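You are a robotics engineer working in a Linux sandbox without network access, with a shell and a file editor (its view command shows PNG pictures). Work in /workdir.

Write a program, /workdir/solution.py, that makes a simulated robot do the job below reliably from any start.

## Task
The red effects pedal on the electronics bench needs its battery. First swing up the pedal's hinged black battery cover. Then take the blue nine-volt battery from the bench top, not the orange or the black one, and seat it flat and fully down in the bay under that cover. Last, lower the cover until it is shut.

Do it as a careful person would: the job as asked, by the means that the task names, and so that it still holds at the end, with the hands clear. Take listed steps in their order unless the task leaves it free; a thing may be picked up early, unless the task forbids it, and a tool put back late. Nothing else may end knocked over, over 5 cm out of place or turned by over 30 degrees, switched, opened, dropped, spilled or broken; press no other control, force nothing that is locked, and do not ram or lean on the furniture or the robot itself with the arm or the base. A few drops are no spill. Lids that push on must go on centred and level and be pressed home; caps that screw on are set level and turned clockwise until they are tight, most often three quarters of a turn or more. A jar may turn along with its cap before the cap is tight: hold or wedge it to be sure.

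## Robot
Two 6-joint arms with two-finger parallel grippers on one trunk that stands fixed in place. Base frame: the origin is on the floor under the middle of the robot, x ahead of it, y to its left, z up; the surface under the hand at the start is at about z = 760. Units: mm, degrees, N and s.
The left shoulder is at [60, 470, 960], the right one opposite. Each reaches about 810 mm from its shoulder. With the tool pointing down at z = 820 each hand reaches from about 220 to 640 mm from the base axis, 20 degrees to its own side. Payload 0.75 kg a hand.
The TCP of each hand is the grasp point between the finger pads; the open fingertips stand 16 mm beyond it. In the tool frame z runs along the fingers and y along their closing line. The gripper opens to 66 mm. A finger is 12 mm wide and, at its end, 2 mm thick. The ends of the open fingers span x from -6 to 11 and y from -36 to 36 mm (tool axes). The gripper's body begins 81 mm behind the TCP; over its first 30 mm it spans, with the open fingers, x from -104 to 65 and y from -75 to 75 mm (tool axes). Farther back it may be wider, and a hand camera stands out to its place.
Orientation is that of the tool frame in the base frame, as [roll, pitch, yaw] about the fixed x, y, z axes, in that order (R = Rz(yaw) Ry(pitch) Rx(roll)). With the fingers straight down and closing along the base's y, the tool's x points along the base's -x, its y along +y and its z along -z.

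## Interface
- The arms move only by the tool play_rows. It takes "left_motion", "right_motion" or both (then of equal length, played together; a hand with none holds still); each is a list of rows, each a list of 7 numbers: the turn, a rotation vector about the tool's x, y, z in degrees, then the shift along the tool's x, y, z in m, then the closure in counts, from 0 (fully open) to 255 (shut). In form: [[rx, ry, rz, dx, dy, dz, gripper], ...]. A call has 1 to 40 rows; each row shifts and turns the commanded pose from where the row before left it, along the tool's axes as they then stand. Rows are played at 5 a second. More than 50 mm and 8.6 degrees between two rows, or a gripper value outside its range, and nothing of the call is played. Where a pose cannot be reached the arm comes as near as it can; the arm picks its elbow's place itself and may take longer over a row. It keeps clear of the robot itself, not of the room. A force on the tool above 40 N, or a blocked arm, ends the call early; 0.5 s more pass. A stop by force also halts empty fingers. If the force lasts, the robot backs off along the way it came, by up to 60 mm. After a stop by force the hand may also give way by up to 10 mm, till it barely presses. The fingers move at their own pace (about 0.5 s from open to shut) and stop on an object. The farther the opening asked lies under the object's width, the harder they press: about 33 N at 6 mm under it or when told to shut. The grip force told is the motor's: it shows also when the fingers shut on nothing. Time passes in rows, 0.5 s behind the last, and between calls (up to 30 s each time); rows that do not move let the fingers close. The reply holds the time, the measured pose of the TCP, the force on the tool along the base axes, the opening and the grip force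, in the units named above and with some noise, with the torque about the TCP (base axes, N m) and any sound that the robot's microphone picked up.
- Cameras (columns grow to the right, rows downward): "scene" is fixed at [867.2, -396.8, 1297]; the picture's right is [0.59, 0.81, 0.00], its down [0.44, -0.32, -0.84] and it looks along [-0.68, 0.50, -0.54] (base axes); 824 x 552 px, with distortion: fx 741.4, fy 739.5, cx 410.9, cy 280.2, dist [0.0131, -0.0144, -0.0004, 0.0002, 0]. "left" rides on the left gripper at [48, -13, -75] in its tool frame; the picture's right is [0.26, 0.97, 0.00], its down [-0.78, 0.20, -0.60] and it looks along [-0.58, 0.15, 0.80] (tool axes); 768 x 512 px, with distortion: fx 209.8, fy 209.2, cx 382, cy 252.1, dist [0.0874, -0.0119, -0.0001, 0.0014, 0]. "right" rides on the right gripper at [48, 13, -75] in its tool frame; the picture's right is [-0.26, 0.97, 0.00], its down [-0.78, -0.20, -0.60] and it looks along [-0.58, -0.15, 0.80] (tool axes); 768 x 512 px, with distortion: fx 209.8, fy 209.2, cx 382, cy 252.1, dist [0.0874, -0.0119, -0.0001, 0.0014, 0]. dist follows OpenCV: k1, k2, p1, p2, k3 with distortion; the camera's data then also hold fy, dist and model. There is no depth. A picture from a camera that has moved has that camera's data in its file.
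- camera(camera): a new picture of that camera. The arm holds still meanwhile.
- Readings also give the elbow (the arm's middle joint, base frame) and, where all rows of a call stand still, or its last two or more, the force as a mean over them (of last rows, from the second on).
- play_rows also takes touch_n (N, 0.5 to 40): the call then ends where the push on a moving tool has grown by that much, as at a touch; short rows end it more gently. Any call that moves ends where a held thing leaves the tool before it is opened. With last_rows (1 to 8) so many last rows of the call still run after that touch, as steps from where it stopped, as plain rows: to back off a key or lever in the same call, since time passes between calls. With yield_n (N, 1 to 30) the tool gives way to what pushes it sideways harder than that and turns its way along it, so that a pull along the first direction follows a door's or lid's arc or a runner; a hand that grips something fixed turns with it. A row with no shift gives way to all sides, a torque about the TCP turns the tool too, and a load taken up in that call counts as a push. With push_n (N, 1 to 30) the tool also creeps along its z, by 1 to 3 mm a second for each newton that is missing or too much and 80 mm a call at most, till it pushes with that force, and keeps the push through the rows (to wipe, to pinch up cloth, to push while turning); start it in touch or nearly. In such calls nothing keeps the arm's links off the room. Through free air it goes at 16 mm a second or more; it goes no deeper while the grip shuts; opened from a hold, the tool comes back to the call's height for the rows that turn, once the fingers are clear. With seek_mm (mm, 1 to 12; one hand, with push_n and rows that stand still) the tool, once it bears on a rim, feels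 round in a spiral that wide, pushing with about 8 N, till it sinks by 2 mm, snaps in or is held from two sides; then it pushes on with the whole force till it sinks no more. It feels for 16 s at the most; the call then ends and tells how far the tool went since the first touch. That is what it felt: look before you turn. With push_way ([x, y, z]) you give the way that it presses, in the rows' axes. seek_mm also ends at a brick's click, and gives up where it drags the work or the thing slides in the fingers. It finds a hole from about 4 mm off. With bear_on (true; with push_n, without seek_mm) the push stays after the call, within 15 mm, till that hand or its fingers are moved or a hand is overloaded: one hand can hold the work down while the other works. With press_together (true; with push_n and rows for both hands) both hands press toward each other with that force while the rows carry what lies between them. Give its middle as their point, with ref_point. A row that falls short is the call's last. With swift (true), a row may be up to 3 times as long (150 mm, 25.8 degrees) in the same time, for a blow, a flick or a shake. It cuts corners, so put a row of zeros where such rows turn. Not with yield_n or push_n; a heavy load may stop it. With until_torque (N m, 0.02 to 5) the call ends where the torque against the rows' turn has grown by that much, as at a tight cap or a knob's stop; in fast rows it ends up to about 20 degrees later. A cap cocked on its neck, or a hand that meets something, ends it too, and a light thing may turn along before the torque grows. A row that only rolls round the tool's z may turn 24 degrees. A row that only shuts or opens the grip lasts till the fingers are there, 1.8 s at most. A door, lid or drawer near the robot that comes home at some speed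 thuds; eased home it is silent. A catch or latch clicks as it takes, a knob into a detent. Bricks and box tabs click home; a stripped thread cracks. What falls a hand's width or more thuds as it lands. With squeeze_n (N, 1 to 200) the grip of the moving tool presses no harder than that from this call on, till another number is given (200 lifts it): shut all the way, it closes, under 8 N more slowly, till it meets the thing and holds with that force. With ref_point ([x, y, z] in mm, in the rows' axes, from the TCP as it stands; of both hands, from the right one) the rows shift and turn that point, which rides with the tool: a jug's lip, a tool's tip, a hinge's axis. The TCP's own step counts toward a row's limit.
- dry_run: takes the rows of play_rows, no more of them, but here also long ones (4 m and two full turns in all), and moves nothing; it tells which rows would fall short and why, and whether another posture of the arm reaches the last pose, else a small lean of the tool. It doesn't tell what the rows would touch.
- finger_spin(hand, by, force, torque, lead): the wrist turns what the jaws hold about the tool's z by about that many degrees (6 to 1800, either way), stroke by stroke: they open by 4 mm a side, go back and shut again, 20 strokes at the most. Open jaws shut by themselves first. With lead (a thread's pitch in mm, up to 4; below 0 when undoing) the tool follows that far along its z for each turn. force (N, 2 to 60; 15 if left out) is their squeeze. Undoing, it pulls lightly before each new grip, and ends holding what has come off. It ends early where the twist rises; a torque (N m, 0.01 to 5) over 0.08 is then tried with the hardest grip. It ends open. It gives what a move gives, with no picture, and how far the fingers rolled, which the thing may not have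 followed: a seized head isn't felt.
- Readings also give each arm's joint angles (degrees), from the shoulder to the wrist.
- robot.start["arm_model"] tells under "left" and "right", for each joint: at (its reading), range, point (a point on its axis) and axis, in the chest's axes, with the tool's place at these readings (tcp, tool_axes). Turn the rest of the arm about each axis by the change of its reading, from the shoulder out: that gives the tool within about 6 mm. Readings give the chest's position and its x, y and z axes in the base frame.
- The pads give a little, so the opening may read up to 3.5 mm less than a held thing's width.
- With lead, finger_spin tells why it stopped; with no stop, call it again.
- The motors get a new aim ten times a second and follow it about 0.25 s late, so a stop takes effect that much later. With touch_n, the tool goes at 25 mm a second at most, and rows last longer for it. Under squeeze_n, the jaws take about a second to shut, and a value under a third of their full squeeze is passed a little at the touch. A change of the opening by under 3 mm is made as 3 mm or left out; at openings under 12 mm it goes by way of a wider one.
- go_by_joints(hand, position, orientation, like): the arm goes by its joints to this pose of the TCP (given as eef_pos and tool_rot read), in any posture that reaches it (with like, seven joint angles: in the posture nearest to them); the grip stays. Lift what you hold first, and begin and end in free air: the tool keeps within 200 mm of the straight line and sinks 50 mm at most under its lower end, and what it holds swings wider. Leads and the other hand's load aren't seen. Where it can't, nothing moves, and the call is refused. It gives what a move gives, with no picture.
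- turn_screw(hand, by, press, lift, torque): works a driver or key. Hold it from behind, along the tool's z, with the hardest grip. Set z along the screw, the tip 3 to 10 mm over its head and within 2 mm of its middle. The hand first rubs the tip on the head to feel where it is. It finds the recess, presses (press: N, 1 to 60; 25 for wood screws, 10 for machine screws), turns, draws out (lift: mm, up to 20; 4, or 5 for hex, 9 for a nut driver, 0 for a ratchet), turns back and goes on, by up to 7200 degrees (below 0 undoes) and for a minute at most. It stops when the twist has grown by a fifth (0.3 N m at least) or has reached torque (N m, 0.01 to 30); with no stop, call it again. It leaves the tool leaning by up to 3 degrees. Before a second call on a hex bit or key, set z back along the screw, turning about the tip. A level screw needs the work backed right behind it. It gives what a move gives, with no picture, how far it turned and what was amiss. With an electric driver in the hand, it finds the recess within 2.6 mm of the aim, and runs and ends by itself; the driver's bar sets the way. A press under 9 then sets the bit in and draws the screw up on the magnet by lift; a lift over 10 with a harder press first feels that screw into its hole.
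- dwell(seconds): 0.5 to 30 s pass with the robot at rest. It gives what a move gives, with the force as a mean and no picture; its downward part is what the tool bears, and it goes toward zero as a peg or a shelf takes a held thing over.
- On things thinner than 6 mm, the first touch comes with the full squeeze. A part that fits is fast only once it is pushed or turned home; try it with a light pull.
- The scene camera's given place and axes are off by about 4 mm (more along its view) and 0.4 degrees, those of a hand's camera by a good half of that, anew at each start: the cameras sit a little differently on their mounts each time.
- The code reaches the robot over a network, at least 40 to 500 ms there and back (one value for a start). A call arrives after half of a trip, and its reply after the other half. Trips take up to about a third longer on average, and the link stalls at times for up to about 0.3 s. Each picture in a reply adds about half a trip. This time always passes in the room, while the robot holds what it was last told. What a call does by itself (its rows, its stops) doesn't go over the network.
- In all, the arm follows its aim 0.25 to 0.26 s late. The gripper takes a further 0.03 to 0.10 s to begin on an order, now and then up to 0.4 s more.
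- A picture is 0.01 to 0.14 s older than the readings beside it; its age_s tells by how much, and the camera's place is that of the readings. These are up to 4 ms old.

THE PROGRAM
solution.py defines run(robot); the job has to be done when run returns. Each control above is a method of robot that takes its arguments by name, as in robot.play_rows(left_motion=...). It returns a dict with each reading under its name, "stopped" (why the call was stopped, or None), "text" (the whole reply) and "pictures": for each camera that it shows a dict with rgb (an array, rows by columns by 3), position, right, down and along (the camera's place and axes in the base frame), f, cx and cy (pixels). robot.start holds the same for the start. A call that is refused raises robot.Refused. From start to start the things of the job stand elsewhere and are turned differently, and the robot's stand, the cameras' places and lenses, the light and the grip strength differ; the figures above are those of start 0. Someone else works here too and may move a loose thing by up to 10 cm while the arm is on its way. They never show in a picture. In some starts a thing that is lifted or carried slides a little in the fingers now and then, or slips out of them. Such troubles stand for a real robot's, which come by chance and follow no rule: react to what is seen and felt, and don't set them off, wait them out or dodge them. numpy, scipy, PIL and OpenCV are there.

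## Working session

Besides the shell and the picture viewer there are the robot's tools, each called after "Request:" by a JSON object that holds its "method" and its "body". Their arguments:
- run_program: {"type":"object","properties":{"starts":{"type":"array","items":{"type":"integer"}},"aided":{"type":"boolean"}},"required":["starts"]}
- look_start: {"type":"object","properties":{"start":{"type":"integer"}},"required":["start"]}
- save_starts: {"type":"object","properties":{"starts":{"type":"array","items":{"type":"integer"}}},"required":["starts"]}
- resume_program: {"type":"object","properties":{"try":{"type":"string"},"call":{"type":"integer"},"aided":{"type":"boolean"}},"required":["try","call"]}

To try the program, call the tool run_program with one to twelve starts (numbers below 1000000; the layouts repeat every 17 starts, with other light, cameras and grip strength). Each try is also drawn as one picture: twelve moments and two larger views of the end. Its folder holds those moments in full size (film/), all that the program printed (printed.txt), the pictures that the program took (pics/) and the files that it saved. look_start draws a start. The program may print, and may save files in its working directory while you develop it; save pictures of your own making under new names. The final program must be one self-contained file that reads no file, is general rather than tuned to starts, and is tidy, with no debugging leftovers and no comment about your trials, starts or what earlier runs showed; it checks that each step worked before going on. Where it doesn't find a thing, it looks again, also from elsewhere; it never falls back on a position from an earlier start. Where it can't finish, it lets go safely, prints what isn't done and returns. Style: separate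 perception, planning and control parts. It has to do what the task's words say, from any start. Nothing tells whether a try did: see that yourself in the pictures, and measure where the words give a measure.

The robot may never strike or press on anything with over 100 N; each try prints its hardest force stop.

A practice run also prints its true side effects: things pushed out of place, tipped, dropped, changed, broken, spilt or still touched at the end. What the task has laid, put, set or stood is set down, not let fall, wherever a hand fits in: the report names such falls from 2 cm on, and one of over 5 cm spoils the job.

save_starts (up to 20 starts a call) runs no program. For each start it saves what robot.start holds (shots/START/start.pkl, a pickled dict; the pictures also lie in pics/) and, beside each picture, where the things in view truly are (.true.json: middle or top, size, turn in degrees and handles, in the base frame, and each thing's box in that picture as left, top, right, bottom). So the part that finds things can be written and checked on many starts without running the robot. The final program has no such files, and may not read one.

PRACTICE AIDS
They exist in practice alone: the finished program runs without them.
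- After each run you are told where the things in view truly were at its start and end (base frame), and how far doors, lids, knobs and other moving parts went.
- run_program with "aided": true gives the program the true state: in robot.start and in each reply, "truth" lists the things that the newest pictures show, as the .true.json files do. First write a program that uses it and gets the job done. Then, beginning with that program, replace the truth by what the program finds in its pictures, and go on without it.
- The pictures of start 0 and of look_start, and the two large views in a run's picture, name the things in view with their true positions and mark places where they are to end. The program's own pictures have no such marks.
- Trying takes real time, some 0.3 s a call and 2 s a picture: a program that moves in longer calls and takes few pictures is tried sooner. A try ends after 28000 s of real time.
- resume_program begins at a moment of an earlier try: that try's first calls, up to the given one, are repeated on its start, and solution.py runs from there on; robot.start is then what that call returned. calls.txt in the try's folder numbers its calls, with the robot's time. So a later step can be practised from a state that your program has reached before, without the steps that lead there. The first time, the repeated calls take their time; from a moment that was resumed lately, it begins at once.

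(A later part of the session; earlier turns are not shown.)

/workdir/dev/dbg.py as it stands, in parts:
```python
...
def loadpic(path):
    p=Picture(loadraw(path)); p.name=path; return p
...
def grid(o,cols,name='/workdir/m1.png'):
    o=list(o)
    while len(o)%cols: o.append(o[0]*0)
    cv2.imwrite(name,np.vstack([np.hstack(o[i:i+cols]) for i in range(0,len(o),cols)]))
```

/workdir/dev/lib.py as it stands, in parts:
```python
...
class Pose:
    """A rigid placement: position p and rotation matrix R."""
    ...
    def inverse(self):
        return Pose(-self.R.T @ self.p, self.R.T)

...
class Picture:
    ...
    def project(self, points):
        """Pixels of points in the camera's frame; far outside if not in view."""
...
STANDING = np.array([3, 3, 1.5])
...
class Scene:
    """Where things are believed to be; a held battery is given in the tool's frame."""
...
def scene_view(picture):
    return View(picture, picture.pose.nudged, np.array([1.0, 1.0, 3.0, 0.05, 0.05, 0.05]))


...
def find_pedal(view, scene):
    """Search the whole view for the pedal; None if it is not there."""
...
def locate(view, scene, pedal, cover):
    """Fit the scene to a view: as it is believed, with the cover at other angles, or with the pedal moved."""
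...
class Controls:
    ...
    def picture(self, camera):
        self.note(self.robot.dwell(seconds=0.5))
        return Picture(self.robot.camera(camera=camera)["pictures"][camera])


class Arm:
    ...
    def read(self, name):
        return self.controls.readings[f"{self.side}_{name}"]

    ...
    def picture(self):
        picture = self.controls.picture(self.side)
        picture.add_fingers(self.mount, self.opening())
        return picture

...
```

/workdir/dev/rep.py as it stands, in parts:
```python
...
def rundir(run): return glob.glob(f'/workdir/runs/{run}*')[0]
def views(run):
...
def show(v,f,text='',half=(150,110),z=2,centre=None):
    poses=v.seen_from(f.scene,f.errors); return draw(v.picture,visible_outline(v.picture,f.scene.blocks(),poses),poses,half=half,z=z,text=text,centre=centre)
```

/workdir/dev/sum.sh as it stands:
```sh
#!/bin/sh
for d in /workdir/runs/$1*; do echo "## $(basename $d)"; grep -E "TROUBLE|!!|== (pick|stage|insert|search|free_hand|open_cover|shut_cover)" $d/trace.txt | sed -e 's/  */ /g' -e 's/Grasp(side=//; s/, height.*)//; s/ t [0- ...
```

Request:
{"method": "run_program", "body": {"starts": [18,22,47,32,25,21], "aided": true}}

```text
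start 18: the program ran to its end; ended at 256 s after 118 calls; force stops 0; side effects: none; picture: runs/026_start18/film.png
truly, at the start (base frame, mm): overdrive battery cover middle [521.0, -100.0, 802.0], turned to -0.0 degrees (shut 0.0, open 100.0); nine-volt battery middle [458.0, -113.0, 768.0], turned -72.0 degrees; overdrive battery bay top [527.0, -100.0, 778.0], turned -90.0 degrees; battery tester load button middle [514.0, 110.0, 792.0], slid to -0.0 (shut 0.0, open 3.0); battery tester middle [550.0, 110.0, 779.0], turned -90.0 degrees; pick punch lever middle [555.0, -370.0, 903.0], turned to -0.0 degrees (shut 0.0, open 50.0); nine-volt battery middle [585.0, 10.0, 768.0], turned -82.0 degrees; second red patch lead plug middle [510.0, 243.0, 766.0], turned -179.0 degrees; overdrive footswitch middle [584.0, -100.0, 810.0], slid to -0.0 (shut 0.0, open 3.0); overdrive drive knob middle [616.0, -78.0, 813.0], turned to 67.5 degrees (shut 0.0, open 270.0); overdrive pedal middle [570.0, -100.0, 782.0], turned -90.0 degrees; second blue patch lead plug middle [580.0, 233.0, 766.0], turned -179.0 degrees; overdrive level knob middle [616.0, -122.0, 813.0], turned to 135.0 degrees (shut 0.0, open 270.0); celluloid strip middle [570.0, -235.0, 762.0], turned -84.0 degrees; celluloid strip middle [570.0, -235.0, 761.0], turned -90.0 degrees; vacuum tube middle [706.0, 90.0, 821.0], turned -90.0 degrees
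truly, at the end (base frame, mm): 
truly, parts that move: overdrive battery cover turns from 0 (shut) to 100 (open) degrees: -0 at the start, -0 to 94.1 on the way, -0 at the end; battery tester load button slides from 0 (shut) to 3 (open) mm: -0 at the start, -0 to -0 on the way, -0 at the end; pick punch lever turns from 0 (shut) to 50 (open) degrees: -0 at the start, -0 to -0 on the way, -0 at the end; overdrive footswitch slides from 0 (shut) to 3 (open) mm: -0 at the start, -0 to -0 on the way, -0 at the end; overdrive drive knob turns from 0 (shut) to 270 (open) degrees: 67.5 at the start, 67.5 to 67.5 on the way, 67.5 at the end; overdrive level knob turns from 0 (shut) to 270 (open) degrees: 135 at the start, 135 to 135 on the way, 135 at the end; metronome catch turns from 0 (shut) to 48 (open) degrees: -0 at the start, -0 to -0 on the way, -0 at the end

start 22: the program ran to its end; ended at 513 s after 193 calls; force stops 0; side effects: none; picture: runs/026_start22/film.png
truly, at the start (base frame, mm): overdrive battery cover middle [521.0, 0.0, 802.0], turned to -0.0 degrees (shut 0.0, open 100.0); nine-volt battery middle [458.0, 15.0, 768.0], turned -73.0 degrees; overdrive battery bay top [527.0, 0.0, 778.0], turned -90.0 degrees; pick punch lever middle [555.0, -270.0, 903.0], turned to -0.0 degrees (shut 0.0, open 50.0); celluloid strip middle [570.0, -135.0, 762.0], turned -84.0 degrees; celluloid strip middle [570.0, -135.0, 761.0], turned -90.0 degrees; metronome pendulum middle [544.0, -452.0, 884.0], turned to 0.0 degrees (shut -30.0, open 30.0); metronome tempo weight middle [541.0, -451.0, 873.0], slid to -0.0 (shut 0.0, open 80.0); overdrive footswitch middle [584.0, 0.0, 810.0], slid to -0.0 (shut 0.0, open 3.0); overdrive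 level knob middle [616.0, -22.0, 813.0], turned to 135.0 degrees (shut 0.0, open 270.0); metronome catch middle [529.0, -411.0, 780.0], turned to -0.0 degrees (shut 0.0, open 48.0); overdrive pedal middle [570.0, 0.0, 782.0], turned -90.0 degrees; overdrive drive knob middle [616.0, 22.0, 813.0], turned to 67.5 degrees (shut 0.0, open 270.0); metronome middle [584.0, -459.0, 865.0], turned -100.0 degrees; wired jack plug middle [710.0, -145.0, 796.0], turned -90.0 degrees; battery tester load button middle [514.0, 210.0, 792.0], slid to -0.0 (shut 0.0, open 3.0)
truly, at the end (base frame, mm): overdrive battery cover middle [560.0, 0.0, 840.0], turned to 94.7 degrees (shut 0.0, open 100.0); nine-volt battery middle [469.0, 1.0, 773.0], turned -85.0 degrees; overdrive battery bay top [527.0, 1.0, 778.0], turned -90.0 degrees; pick punch lever middle [555.0, -270.0, 903.0], turned to -0.0 degrees (shut 0.0, open 50.0); battery tester load button middle [514.0, 210.0, 792.0], slid to -0.0 (shut 0.0, open 3.0); second red patch lead plug middle [510.0, 343.0, 766.0], turned -179.0 degrees; metronome pendulum middle [544.0, -452.0, 884.0], turned to 0.0 degrees (shut -30.0, open 30.0); metronome tempo weight middle [541.0, -451.0, 873.0], slid to -0.0 (shut 0.0, open 80.0); battery tester middle [550.0, 210.0, 779.0], turned -90.0 degrees; metronome catch middle [529.0, -411.0, 780.0], turned to -0.0 degrees (shut 0.0, open 48.0); second blue patch lead plug middle [580.0, 333.0, 766.0], turned -179.0 degrees; metronome middle [584.0, -459.0, 865.0], turned -100.0 degrees; celluloid strip middle [570.0, -135.0, 762.0], turned -84.0 degrees; celluloid strip middle [570.0, -135.0, 761.0], turned -90.0 degrees; nine-volt battery middle [585.0, 110.0, 768.0], turned -82.0 degrees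; overdrive footswitch middle [584.0, 0.0, 810.0], slid to -0.0 (shut 0.0, open 3.0)
truly, parts that move: overdrive battery cover turns from 0 (shut) to 100 (open) degrees: -0 at the start, -0 to 94.7 on the way, 94.7 at the end; pick punch lever turns from 0 (shut) to 50 (open) degrees: -0 at the start, -0 to -0 on the way, -0 at the end; metronome pendulum turns from -30 (shut) to 30 (open) degrees: 0 at the start, 0 to 0 on the way, 0 at the end; metronome tempo weight slides from 0 (shut) to 80 (open) mm: -0 at the start, -0 to -0 on the way, -0 at the end; overdrive footswitch slides from 0 (shut) to 3 (open) mm: -0 at the start, -0 to -0 on the way, -0 at the end; overdrive level knob turns from 0 (shut) to 270 (open) degrees: 135 at the start, 135 to 135 on the way, 135 at the end; metronome catch turns from 0 (shut) to 48 (open) degrees: -0 at the start, -0 to -0 on the way, -0 at the end; overdrive drive knob turns from 0 (shut) to 270 (open) degrees: 67.5 at the start, 67.5 to 67.5 on the way, 67.5 at the end
Not done: seat the battery, shut the cover (the battery is not to be seen).

start 47: the program ran to its end; ended at 647 s after 190 calls; force stops 0; side effects: none; picture: runs/026_start47/film.png
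truly, at the start (base frame, mm): overdrive battery cover middle [521.0, -50.0, 802.0], turned to -0.0 degrees (shut 0.0, open 100.0); nine-volt battery middle [454.0, 26.0, 768.0], turned -29.0 degrees; overdrive battery bay top [527.0, -50.0, 778.0], turned -90.0 degrees; pick punch lever middle [555.0, -320.0, 903.0], turned to -0.0 degrees (shut 0.0, open 50.0); overdrive footswitch middle [584.0, -50.0, 810.0], slid to -0.0 (shut 0.0, open 3.0); celluloid strip middle [570.0, -185.0, 762.0], turned -84.0 degrees; celluloid strip middle [570.0, -185.0, 761.0], turned -90.0 degrees; overdrive level knob middle [616.0, -72.0, 813.0], turned to 135.0 degrees (shut 0.0, open 270.0); battery tester load button middle [514.0, 160.0, 792.0], slid to -0.0 (shut 0.0, open 3.0); overdrive pedal middle [570.0, -50.0, 782.0], turned -90.0 degrees; overdrive drive knob middle [616.0, -28.0, 813.0], turned to 67.5 degrees (shut 0.0, open 270.0); battery tester middle [550.0, 160.0, 779.0], turned -90.0 degrees; nine-volt battery middle [585.0, 60.0, 768.0], turned -82.0 degrees; metronome pendulum middle [544.0, -502.0, 884.0], turned to 0.0 degrees (shut -30.0, open 30.0); metronome tempo weight middle [541.0, -501.0, 873.0], slid to -0.0 (shut 0.0, open 80.0); second red patch lead plug middle [510.0, 293.0, 766.0], turned -179.0 degrees
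truly, at the end (base frame, mm): overdrive battery cover middle [561.0, -53.0, 840.0], turned to 96.7 degrees (shut 0.0, open 100.0); nine-volt battery middle [461.0, -46.0, 773.0], turned -95.0 degrees; overdrive battery bay top [528.0, -54.0, 778.0], turned -88.0 degrees; pick punch lever middle [555.0, -320.0, 903.0], turned to -0.0 degrees (shut 0.0, open 50.0); second red patch lead plug middle [510.0, 293.0, 766.0], turned -179.0 degrees; battery tester load button middle [514.0, 160.0, 792.0], slid to -0.0 (shut 0.0, open 3.0); metronome pendulum middle [544.0, -502.0, 884.0], turned to 0.0 degrees (shut -30.0, open 30.0); celluloid strip middle [570.0, -185.0, 762.0], turned -84.0 degrees; celluloid strip middle [570.0, -185.0, 761.0], turned -90.0 degrees; metronome catch middle [529.0, -461.0, 780.0], turned to -0.0 degrees (shut 0.0, open 48.0); battery tester middle [550.0, 160.0, 779.0], turned -90.0 degrees; second blue patch lead plug middle [580.0, 283.0, 766.0], turned -179.0 degrees; red patch lead middle [530.0, 460.0, 764.0]; overdrive footswitch middle [585.0, -52.0, 810.0], slid to -0.0 (shut 0.0, open 3.0); metronome middle [583.0, -509.0, 865.0], turned -100.0 degrees; overdrive level knob middle [617.0, -73.0, 813.0], turned to 135.0 degrees (shut 0.0, open 270.0)
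truly, parts that move: overdrive battery cover turns from 0 (shut) to 100 (open) degrees: -0 at the start, -0 to 96.7 on the way, 96.7 at the end; pick punch lever turns from 0 (shut) to 50 (open) degrees: -0 at the start, -0 to -0 on the way, -0 at the end; overdrive footswitch slides from 0 (shut) to 3 (open) mm: -0 at the start, -0 to -0 on the way, -0 at the end; overdrive level knob turns from 0 (shut) to 270 (open) degrees: 135 at the start, 135 to 135 on the way, 135 at the end; battery tester load button slides from 0 (shut) to 3 (open) mm: -0 at the start, -0 to -0 on the way, -0 at the end; overdrive drive knob turns from 0 (shut) to 270 (open) degrees: 67.5 at the start, 67.5 to 67.5 on the way, 67.5 at the end; metronome pendulum turns from -30 (shut) to 30 (open) degrees: 0 at the start, 0 to 0 on the way, 0 at the end; metronome tempo weight slides from 0 (shut) to 80 (open) mm: -0 at the start, -0 to -0 on the way, -0 at the end
Not done: seat the battery, shut the cover (the battery is not to be seen).

start 32: the program ran to its end; ended at 245 s after 116 calls; force stops 0; side effects: none; picture: runs/026_start32/film.png
truly, at the start (base frame, mm): overdrive battery cover middle [521.0, -100.0, 802.0], turned to -0.0 degrees (shut 0.0, open 100.0); nine-volt battery middle [463.0, 15.0, 768.0], turned -40.0 degrees; overdrive battery bay top [527.0, -100.0, 778.0], turned -90.0 degrees; battery tester load button middle [514.0, 110.0, 792.0], slid to -0.0 (shut 0.0, open 3.0); battery tester middle [550.0, 110.0, 779.0], turned -90.0 degrees; second red patch lead plug middle [510.0, 243.0, 766.0], turned -179.0 degrees; pick punch lever middle [555.0, -370.0, 903.0], turned to -0.0 degrees (shut 0.0, open 50.0); nine-volt battery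 middle [585.0, 10.0, 768.0], turned -82.0 degrees; overdrive footswitch middle [584.0, -100.0, 810.0], slid to -0.0 (shut 0.0, open 3.0); second blue patch lead plug middle [580.0, 233.0, 766.0], turned -179.0 degrees; overdrive pedal middle [570.0, -100.0, 782.0], turned -90.0 degrees; overdrive level knob middle [616.0, -122.0, 813.0], turned to 135.0 degrees (shut 0.0, open 270.0); overdrive drive knob middle [616.0, -78.0, 813.0], turned to 67.5 degrees (shut 0.0, open 270.0); celluloid strip middle [570.0, -235.0, 762.0], turned -84.0 degrees; celluloid strip middle [570.0, -235.0, 761.0], turned -90.0 degrees; vacuum tube middle [706.0, 90.0, 821.0], turned -90.0 degrees
truly, at the end (base frame, mm): overdrive battery cover middle [521.0, -96.0, 802.0], turned to -0.0 degrees (shut 0.0, open 100.0); nine-volt battery middle [526.0, -96.0, 786.0], turned -91.0 degrees; overdrive battery bay top [527.0, -97.0, 778.0], turned -92.0 degrees; pick punch lever middle [555.0, -370.0, 903.0], turned to -0.0 degrees (shut 0.0, open 50.0); second red patch lead plug middle [510.0, 243.0, 766.0], turned -179.0 degrees; battery tester load button middle [514.0, 110.0, 792.0], slid to -0.0 (shut 0.0, open 3.0); red patch lead middle [530.0, 410.0, 764.0]; second blue patch lead plug middle [580.0, 233.0, 766.0], turned -179.0 degrees; celluloid strip middle [570.0, -235.0, 762.0], turned -84.0 degrees; celluloid strip middle [570.0, -235.0, 761.0], turned -90.0 degrees; battery tester middle [550.0, 110.0, 779.0], turned -90.0 degrees; overdrive footswitch middle [584.0, -99.0, 810.0], slid to -0.0 (shut 0.0, open 3.0); metronome pendulum middle [544.0, -552.0, 884.0], turned to 0.0 degrees (shut -30.0, open 30.0); blue patch lead middle [600.0, 400.0, 764.0]; overdrive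 level knob middle [615.0, -122.0, 813.0], turned to 135.0 degrees (shut 0.0, open 270.0); overdrive pedal middle [570.0, -98.0, 782.0], turned -92.0 degrees
truly, parts that move: overdrive battery cover turns from 0 (shut) to 100 (open) degrees: -0 at the start, -0 to 96.1 on the way, -0 at the end; battery tester load button slides from 0 (shut) to 3 (open) mm: -0 at the start, -0 to -0 on the way, -0 at the end; pick punch lever turns from 0 (shut) to 50 (open) degrees: -0 at the start, -0 to -0 on the way, -0 at the end; overdrive footswitch slides from 0 (shut) to 3 (open) mm: -0 at the start, -0 to -0 on the way, -0 at the end; overdrive level knob turns from 0 (shut) to 270 (open) degrees: 135 at the start, 135 to 135 on the way, 135 at the end; overdrive drive knob turns from 0 (shut) to 270 (open) degrees: 67.5 at the start, 67.5 to 67.5 on the way, 67.5 at the end; metronome pendulum turns from -30 (shut) to 30 (open) degrees: 0 at the start, 0 to 0 on the way, 0 at the end

start 25: the program ran to its end; ended at 195 s after 83 calls; force stops 0; side effects: fresh battery is still touched; picture: runs/026_start25/film.png
truly, at the start (base frame, mm): overdrive battery cover middle [521.0, -50.0, 802.0], turned to -0.0 degrees (shut 0.0, open 100.0); nine-volt battery middle [428.0, 110.0, 768.0], turned -47.0 degrees; overdrive battery bay top [527.0, -50.0, 778.0], turned -90.0 degrees; pick punch lever middle [555.0, -320.0, 903.0], turned to -0.0 degrees (shut 0.0, open 50.0); battery tester load button middle [514.0, 160.0, 792.0], slid to -0.0 (shut 0.0, open 3.0); battery tester middle [550.0, 160.0, 779.0], turned -90.0 degrees; nine-volt battery middle [585.0, 60.0, 768.0], turned -82.0 degrees; overdrive footswitch middle [584.0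, -50.0, 810.0], slid to -0.0 (shut 0.0, open 3.0); celluloid strip middle [570.0, -185.0, 762.0], turned -84.0 degrees; celluloid strip middle [570.0, -185.0, 761.0], turned -90.0 degrees; second red patch lead plug middle [510.0, 293.0, 766.0], turned -179.0 degrees; overdrive drive knob middle [616.0, -28.0, 813.0], turned to 67.5 degrees (shut 0.0, open 270.0); overdrive pedal middle [570.0, -50.0, 782.0], turned -90.0 degrees; overdrive level knob middle [616.0, -72.0, 813.0], turned to 135.0 degrees (shut 0.0, open 270.0); second blue patch lead plug middle [580.0, 283.0, 766.0], turned -179.0 degrees; metronome pendulum middle [544.0, -502.0, 884.0], turned to 0.0 degrees (shut -30.0, open 30.0)
truly, at the end (base frame, mm): overdrive battery cover middle [560.0, -52.0, 840.0], turned to 94.5 degrees (shut 0.0, open 100.0); nine-volt battery middle [290.0, -272.0, 987.0], turned -72.0 degrees; pick punch lever middle [555.0, -320.0, 903.0], turned to -0.0 degrees (shut 0.0, open 50.0); second red patch lead plug middle [510.0, 293.0, 766.0], turned -179.0 degrees; battery tester load button middle [514.0, 160.0, 792.0], slid to -0.0 (shut 0.0, open 3.0); battery tester middle [550.0, 160.0, 779.0], turned -90.0 degrees; second blue patch lead plug middle [580.0, 283.0, 766.0], turned -179.0 degrees; celluloid strip middle [570.0, -185.0, 762.0], turned -84.0 degrees; celluloid strip middle [570.0, -185.0, 761.0], turned -90.0 degrees; red patch lead middle [530.0, 460.0, 764.0]; overdrive footswitch middle [584.0, -52.0, 810.0], slid to -0.0 (shut 0.0, open 3.0); metronome middle [583.0, -509.0, 865.0], turned -100.0 degrees; overdrive level knob middle [617.0, -73.0, 813.0], turned to 135.0 degrees (shut 0.0, open 270.0); overdrive pedal middle [570.0, -52.0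, 782.0], turned -90.0 degrees; blue patch lead middle [600.0, 450.0, 764.0]; nine-volt battery middle [585.0, 60.0, 768.0], turned -82.0 degrees
truly, parts that move: overdrive battery cover turns from 0 (shut) to 100 (open) degrees: -0 at the start, -0 to 94.6 on the way, 94.5 at the end; pick punch lever turns from 0 (shut) to 50 (open) degrees: -0 at the start, -0 to -0 on the way, -0 at the end; battery tester load button slides from 0 (shut) to 3 (open) mm: -0 at the start, -0 to -0 on the way, -0 at the end; overdrive footswitch slides from 0 (shut) to 3 (open) mm: -0 at the start, -0 to -0 on the way, -0 at the end; overdrive drive knob turns from 0 (shut) to 270 (open) degrees: 67.5 at the start, 67.5 to 67.5 on the way, 67.5 at the end; overdrive level knob turns from 0 (shut) to 270 (open) degrees: 135 at the start, 135 to 135 on the way, 135 at the end; metronome pendulum turns from -30 (shut) to 30 (open) degrees: 0 at the start, 0 to 0 on the way, 0 at the end
Not done: seat the battery, shut the cover (the right arm cannot reach far enough).

start 21: the program ran to its end; ended at 288 s after 137 calls; force stops 0; side effects: none; picture: runs/026_start21/film.png
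truly, at the start (base frame, mm): overdrive battery cover middle [521.0, -100.0, 802.0], turned to -0.0 degrees (shut 0.0, open 100.0); nine-volt battery middle [448.0, -92.0, 768.0], turned 179.0 degrees; overdrive battery bay top [527.0, -100.0, 778.0], turned -90.0 degrees; battery tester load button middle [514.0, 110.0, 792.0], slid to -0.0 (shut 0.0, open 3.0); pick punch lever middle [555.0, -370.0, 903.0], turned to -0.0 degrees (shut 0.0, open 50.0); battery tester middle [550.0, 110.0, 779.0], turned -90.0 degrees; nine-volt battery middle [585.0, 10.0, 768.0], turned -82.0 degrees; overdrive footswitch middle [584.0, -100.0, 810.0], slid to -0.0 (shut 0.0, open 3.0); overdrive drive knob middle [616.0, -78.0, 813.0], turned to 67.5 degrees (shut 0.0, open 270.0); overdrive pedal middle [570.0, -100.0, 782.0], turned -90.0 degrees; second red patch lead plug middle [510.0, 243.0, 766.0], turned -179.0 degrees; overdrive level knob middle [616.0, -122.0, 813.0], turned to 135.0 degrees (shut 0.0, open 270.0); celluloid strip middle [570.0, -235.0, 762.0], turned -84.0 degrees; celluloid strip middle [570.0, -235.0, 761.0], turned -90.0 degrees; second blue patch lead plug middle [580.0, 233.0, 766.0], turned -179.0 degrees; vacuum tube middle [706.0, 40.0, 821.0], turned -90.0 degrees
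truly, at the end (base frame, mm): overdrive battery cover middle [521.0, -91.0, 802.0], turned to -0.0 degrees (shut 0.0, open 100.0); nine-volt battery middle [527.0, -92.0, 786.0], turned -94.0 degrees; overdrive battery bay top [526.0, -92.0, 778.0], turned -94.0 degrees; pick punch lever middle [555.0, -370.0, 903.0], turned to -0.0 degrees (shut 0.0, open 50.0); second red patch lead plug middle [510.0, 243.0, 766.0], turned -179.0 degrees; battery tester load button middle [514.0, 110.0, 792.0], slid to -0.0 (shut 0.0, open 3.0); red patch lead middle [530.0, 410.0, 764.0]; celluloid strip middle [570.0, -235.0, 762.0], turned -84.0 degrees; second blue patch lead plug middle [580.0, 233.0, 766.0], turned -179.0 degrees; celluloid strip middle [570.0, -235.0, 761.0], turned -90.0 degrees; battery tester middle [550.0, 110.0, 779.0], turned -90.0 degrees; overdrive footswitch middle [583.0, -96.0, 810.0], slid to -0.0 (shut 0.0, open 3.0); overdrive level knob middle [614.0, -120.0, 813.0], turned to 135.0 degrees (shut 0.0, open 270.0); overdrive pedal middle [569.0, -95.0, 782.0], turned -94.0 degrees; blue patch lead middle [600.0, 400.0, 764.0]; overdrive drive knob middle [617.0, -76.0, 813.0], turned to 67.5 degrees (shut 0.0, open 270.0)
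truly, parts that move: overdrive battery cover turns from 0 (shut) to 100 (open) degrees: -0 at the start, -0 to 94.5 on the way, -0 at the end; battery tester load button slides from 0 (shut) to 3 (open) mm: -0 at the start, -0 to -0 on the way, -0 at the end; pick punch lever turns from 0 (shut) to 50 (open) degrees: -0 at the start, -0 to -0 on the way, -0 at the end; overdrive footswitch slides from 0 (shut) to 3 (open) mm: -0 at the start, -0 to -0 on the way, -0 at the end; overdrive drive knob turns from 0 (shut) to 270 (open) degrees: 67.5 at the start, 67.5 to 67.5 on the way, 67.5 at the end; overdrive level knob turns from 0 (shut) to 270 (open) degrees: 135 at the start, 135 to 135 on the way, 135 at the end
```

```bash
cd /workdir/dev; ./sum.sh 026 | sed -e 's/\[[0-9]*\] !!  stopped[^[]*blocked//g' | cut -c1-620; grep -h DROPPED ../runs/026*/trace.txt
```

```text
## 026_start18
[0] open_cover   [36] pick 'right', q1, t25 [39] TROUBLE the battery is not to be seen [39] free_hand [44] search find_battery battery [47] pick 'right', q1, t25 [65] !! DROPPED at -85 [(([-85., 0., 45.]), -90.0, 2)] [66] TROUBLE slipped [66] free_hand [72] pick 'right', q1, t40 [81] insert -0.0 [99] shut_cover [110] !!  click'] 
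  pry pulses 4; press -24.
## 026_start21
[0] open_cover   [36] pick 'right', q2, t5 [50] stage (([439.6, -85. , 768.5]), -124) [59] pick 'right', q1, t25 [80] !! DROPPED at -65 [(([-103., -1., 8.]), -104.0, 180)] [81] TROUBLE slipped [81] free_hand [87] pick 'right', q1, t40 [99] insert -0.0 [118] shut_cover [129] !!  click'] 
  pry pulses 4; press -17.
## 026_start22
[0] open_cover   [36] pick 'right', q1, t40 [55] !! DROPPED at -78 [(([-101., 1., 13.]), -85.0, 90)] [56] TROUBLE slipped [56] free_hand [62] pick 'left', q1, t40 [74] TROUBLE the battery is not to be seen [74] free_hand [80] pick 'right', q1, t55 [84] TROUBLE the battery is not to be seen [84] free_hand [89] pick 'right', q1, t40 [96] TROUBLE the battery is not to be seen [96] free_hand [102] pick 'left', q1, t55 [106] TROUBLE the battery is not to be seen [106] free_hand [111] pick 'left', q1, t40 [118] TROUBLE the battery is not to be seen [118] free_hand [124] pick 'right', q1, t55 [128] TROUBLE the battery i
  pry pulses 4; press 
## 026_start25
[0] open_cover [35] pick 'right', q1, t35 [54] !! DROPPED at -52 [(([-38., 2., 31.]), -94.0, 90)] [55] TROUBLE slipped [55] free_hand [61] pick 'right', q1, t30 [71] insert -0.0 [71] TROUBLE the right arm cannot reach far enough [71] free_hand [72] stage (([452.7, -46.6, 768.5]), -91) [72] TROUBLE the right arm cannot reach far enough [72] TROUBLE the right arm cannot reach far enough [72] free_hand [73] stage (([452.7, -46.4, 768.5]), -91) [73] TROUBLE the right arm cannot reach far enough [73] TROUBLE the right arm cannot reach far enough [73] free_hand [74] stage (([452.7, -46.4, 768.5]), -92) [74] TROUBLE the
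  pry pulses 3; press 
## 026_start32
[0] open_cover     [38] pick 'right', q1, t25 [56] !! DROPPED at -60 [(([-62., -1., 36.]), -92.0, 0)] [57] TROUBLE slipped [57] free_hand [63] pick 'right', q1, t25 [73] insert -0.0 [96] shut_cover [108] !!  click'] 
  pry pulses 5; press -32.
## 026_start47
[0] open_cover   [35] pick 'right', q1, t25 [61] !! DROPPED at -70 [(([-110., 10., 13.]), -95.0, 90)] [62] TROUBLE slipped [62] free_hand [68] search find_battery battery [71] pick 'right', q1, t25 [74] TROUBLE the battery is not to be seen [74] free_hand [79] search find_battery battery [82] pick 'right', q1, t40 [85] TROUBLE the battery is not to be seen [85] free_hand [90] search find_battery battery [93] pick 'right', q1, t55 [96] TROUBLE the battery is not to be seen [96] free_hand [101] search find_battery battery [104] pick 'right', q1, t40 [107] TROUBLE the battery is not to be seen [107] free_hand [112] 
  pry pulses 3; press 
[65] !! DROPPED at -85 [(array([-85.,   0.,  45.]), -90.0, 2)]
[80] !! DROPPED at -65 [(array([-103.,   -1.,    8.]), -104.0, 180)]
[55] !! DROPPED at -78 [(array([-101.,    1.,   13.]), -85.0, 90)]
[54] !! DROPPED at -52 [(array([-38.,   2.,  31.]), -94.0, 90)]
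[56] !! DROPPED at -60 [(array([-62.,  -1.,  36.]), -92.0, 0)]
[61] !! DROPPED at -70 [(array([-110.,   10.,   13.]), -95.0, 90)]
```

```bash
cd /workdir/dev; cat > t.py <<'P'
exec(open('rep.py').read())
ims=[]
def truthB(e,S):
    T=e['truth']; P=[t for t in T if t['name']=='overdrive pedal']
    return [t for t in T if t['name']=='nine-volt battery']
for run,ns in (('026_start21',(87,90)),('026_start22',(62,)),('026_start47',(68,74)),('026_start25',(61,64)),('026_start32',(63,))):
    V=views(run)
    for n in ns:
        n=min(V,key=lambda k:abs(k-n)); v,S,e=V[n](); f=locate(v,S,STANDING,2.)
        c=v.picture.project(v.camera_at(f.errors).inverse()(f.scene.pedal((-85,0,20))))
        ims.append(show(v,f,f'{run[4:]} {n}',half=(100,85),z=2,centre=c))
p=loadpic(sorted(glob.glob(rundir('026_start47')+'/pics/*scene.png'))[1][:-4]); v=scene_view(p); f=find_pedal(v,Scene(Pose(),95.)); ims.append(show(v,f,'scene',half=(100,85),z=2))
grid(ims,3)
P
OMP_NUM_THREADS=1 python3 t.py
```

```text
(no output)
```

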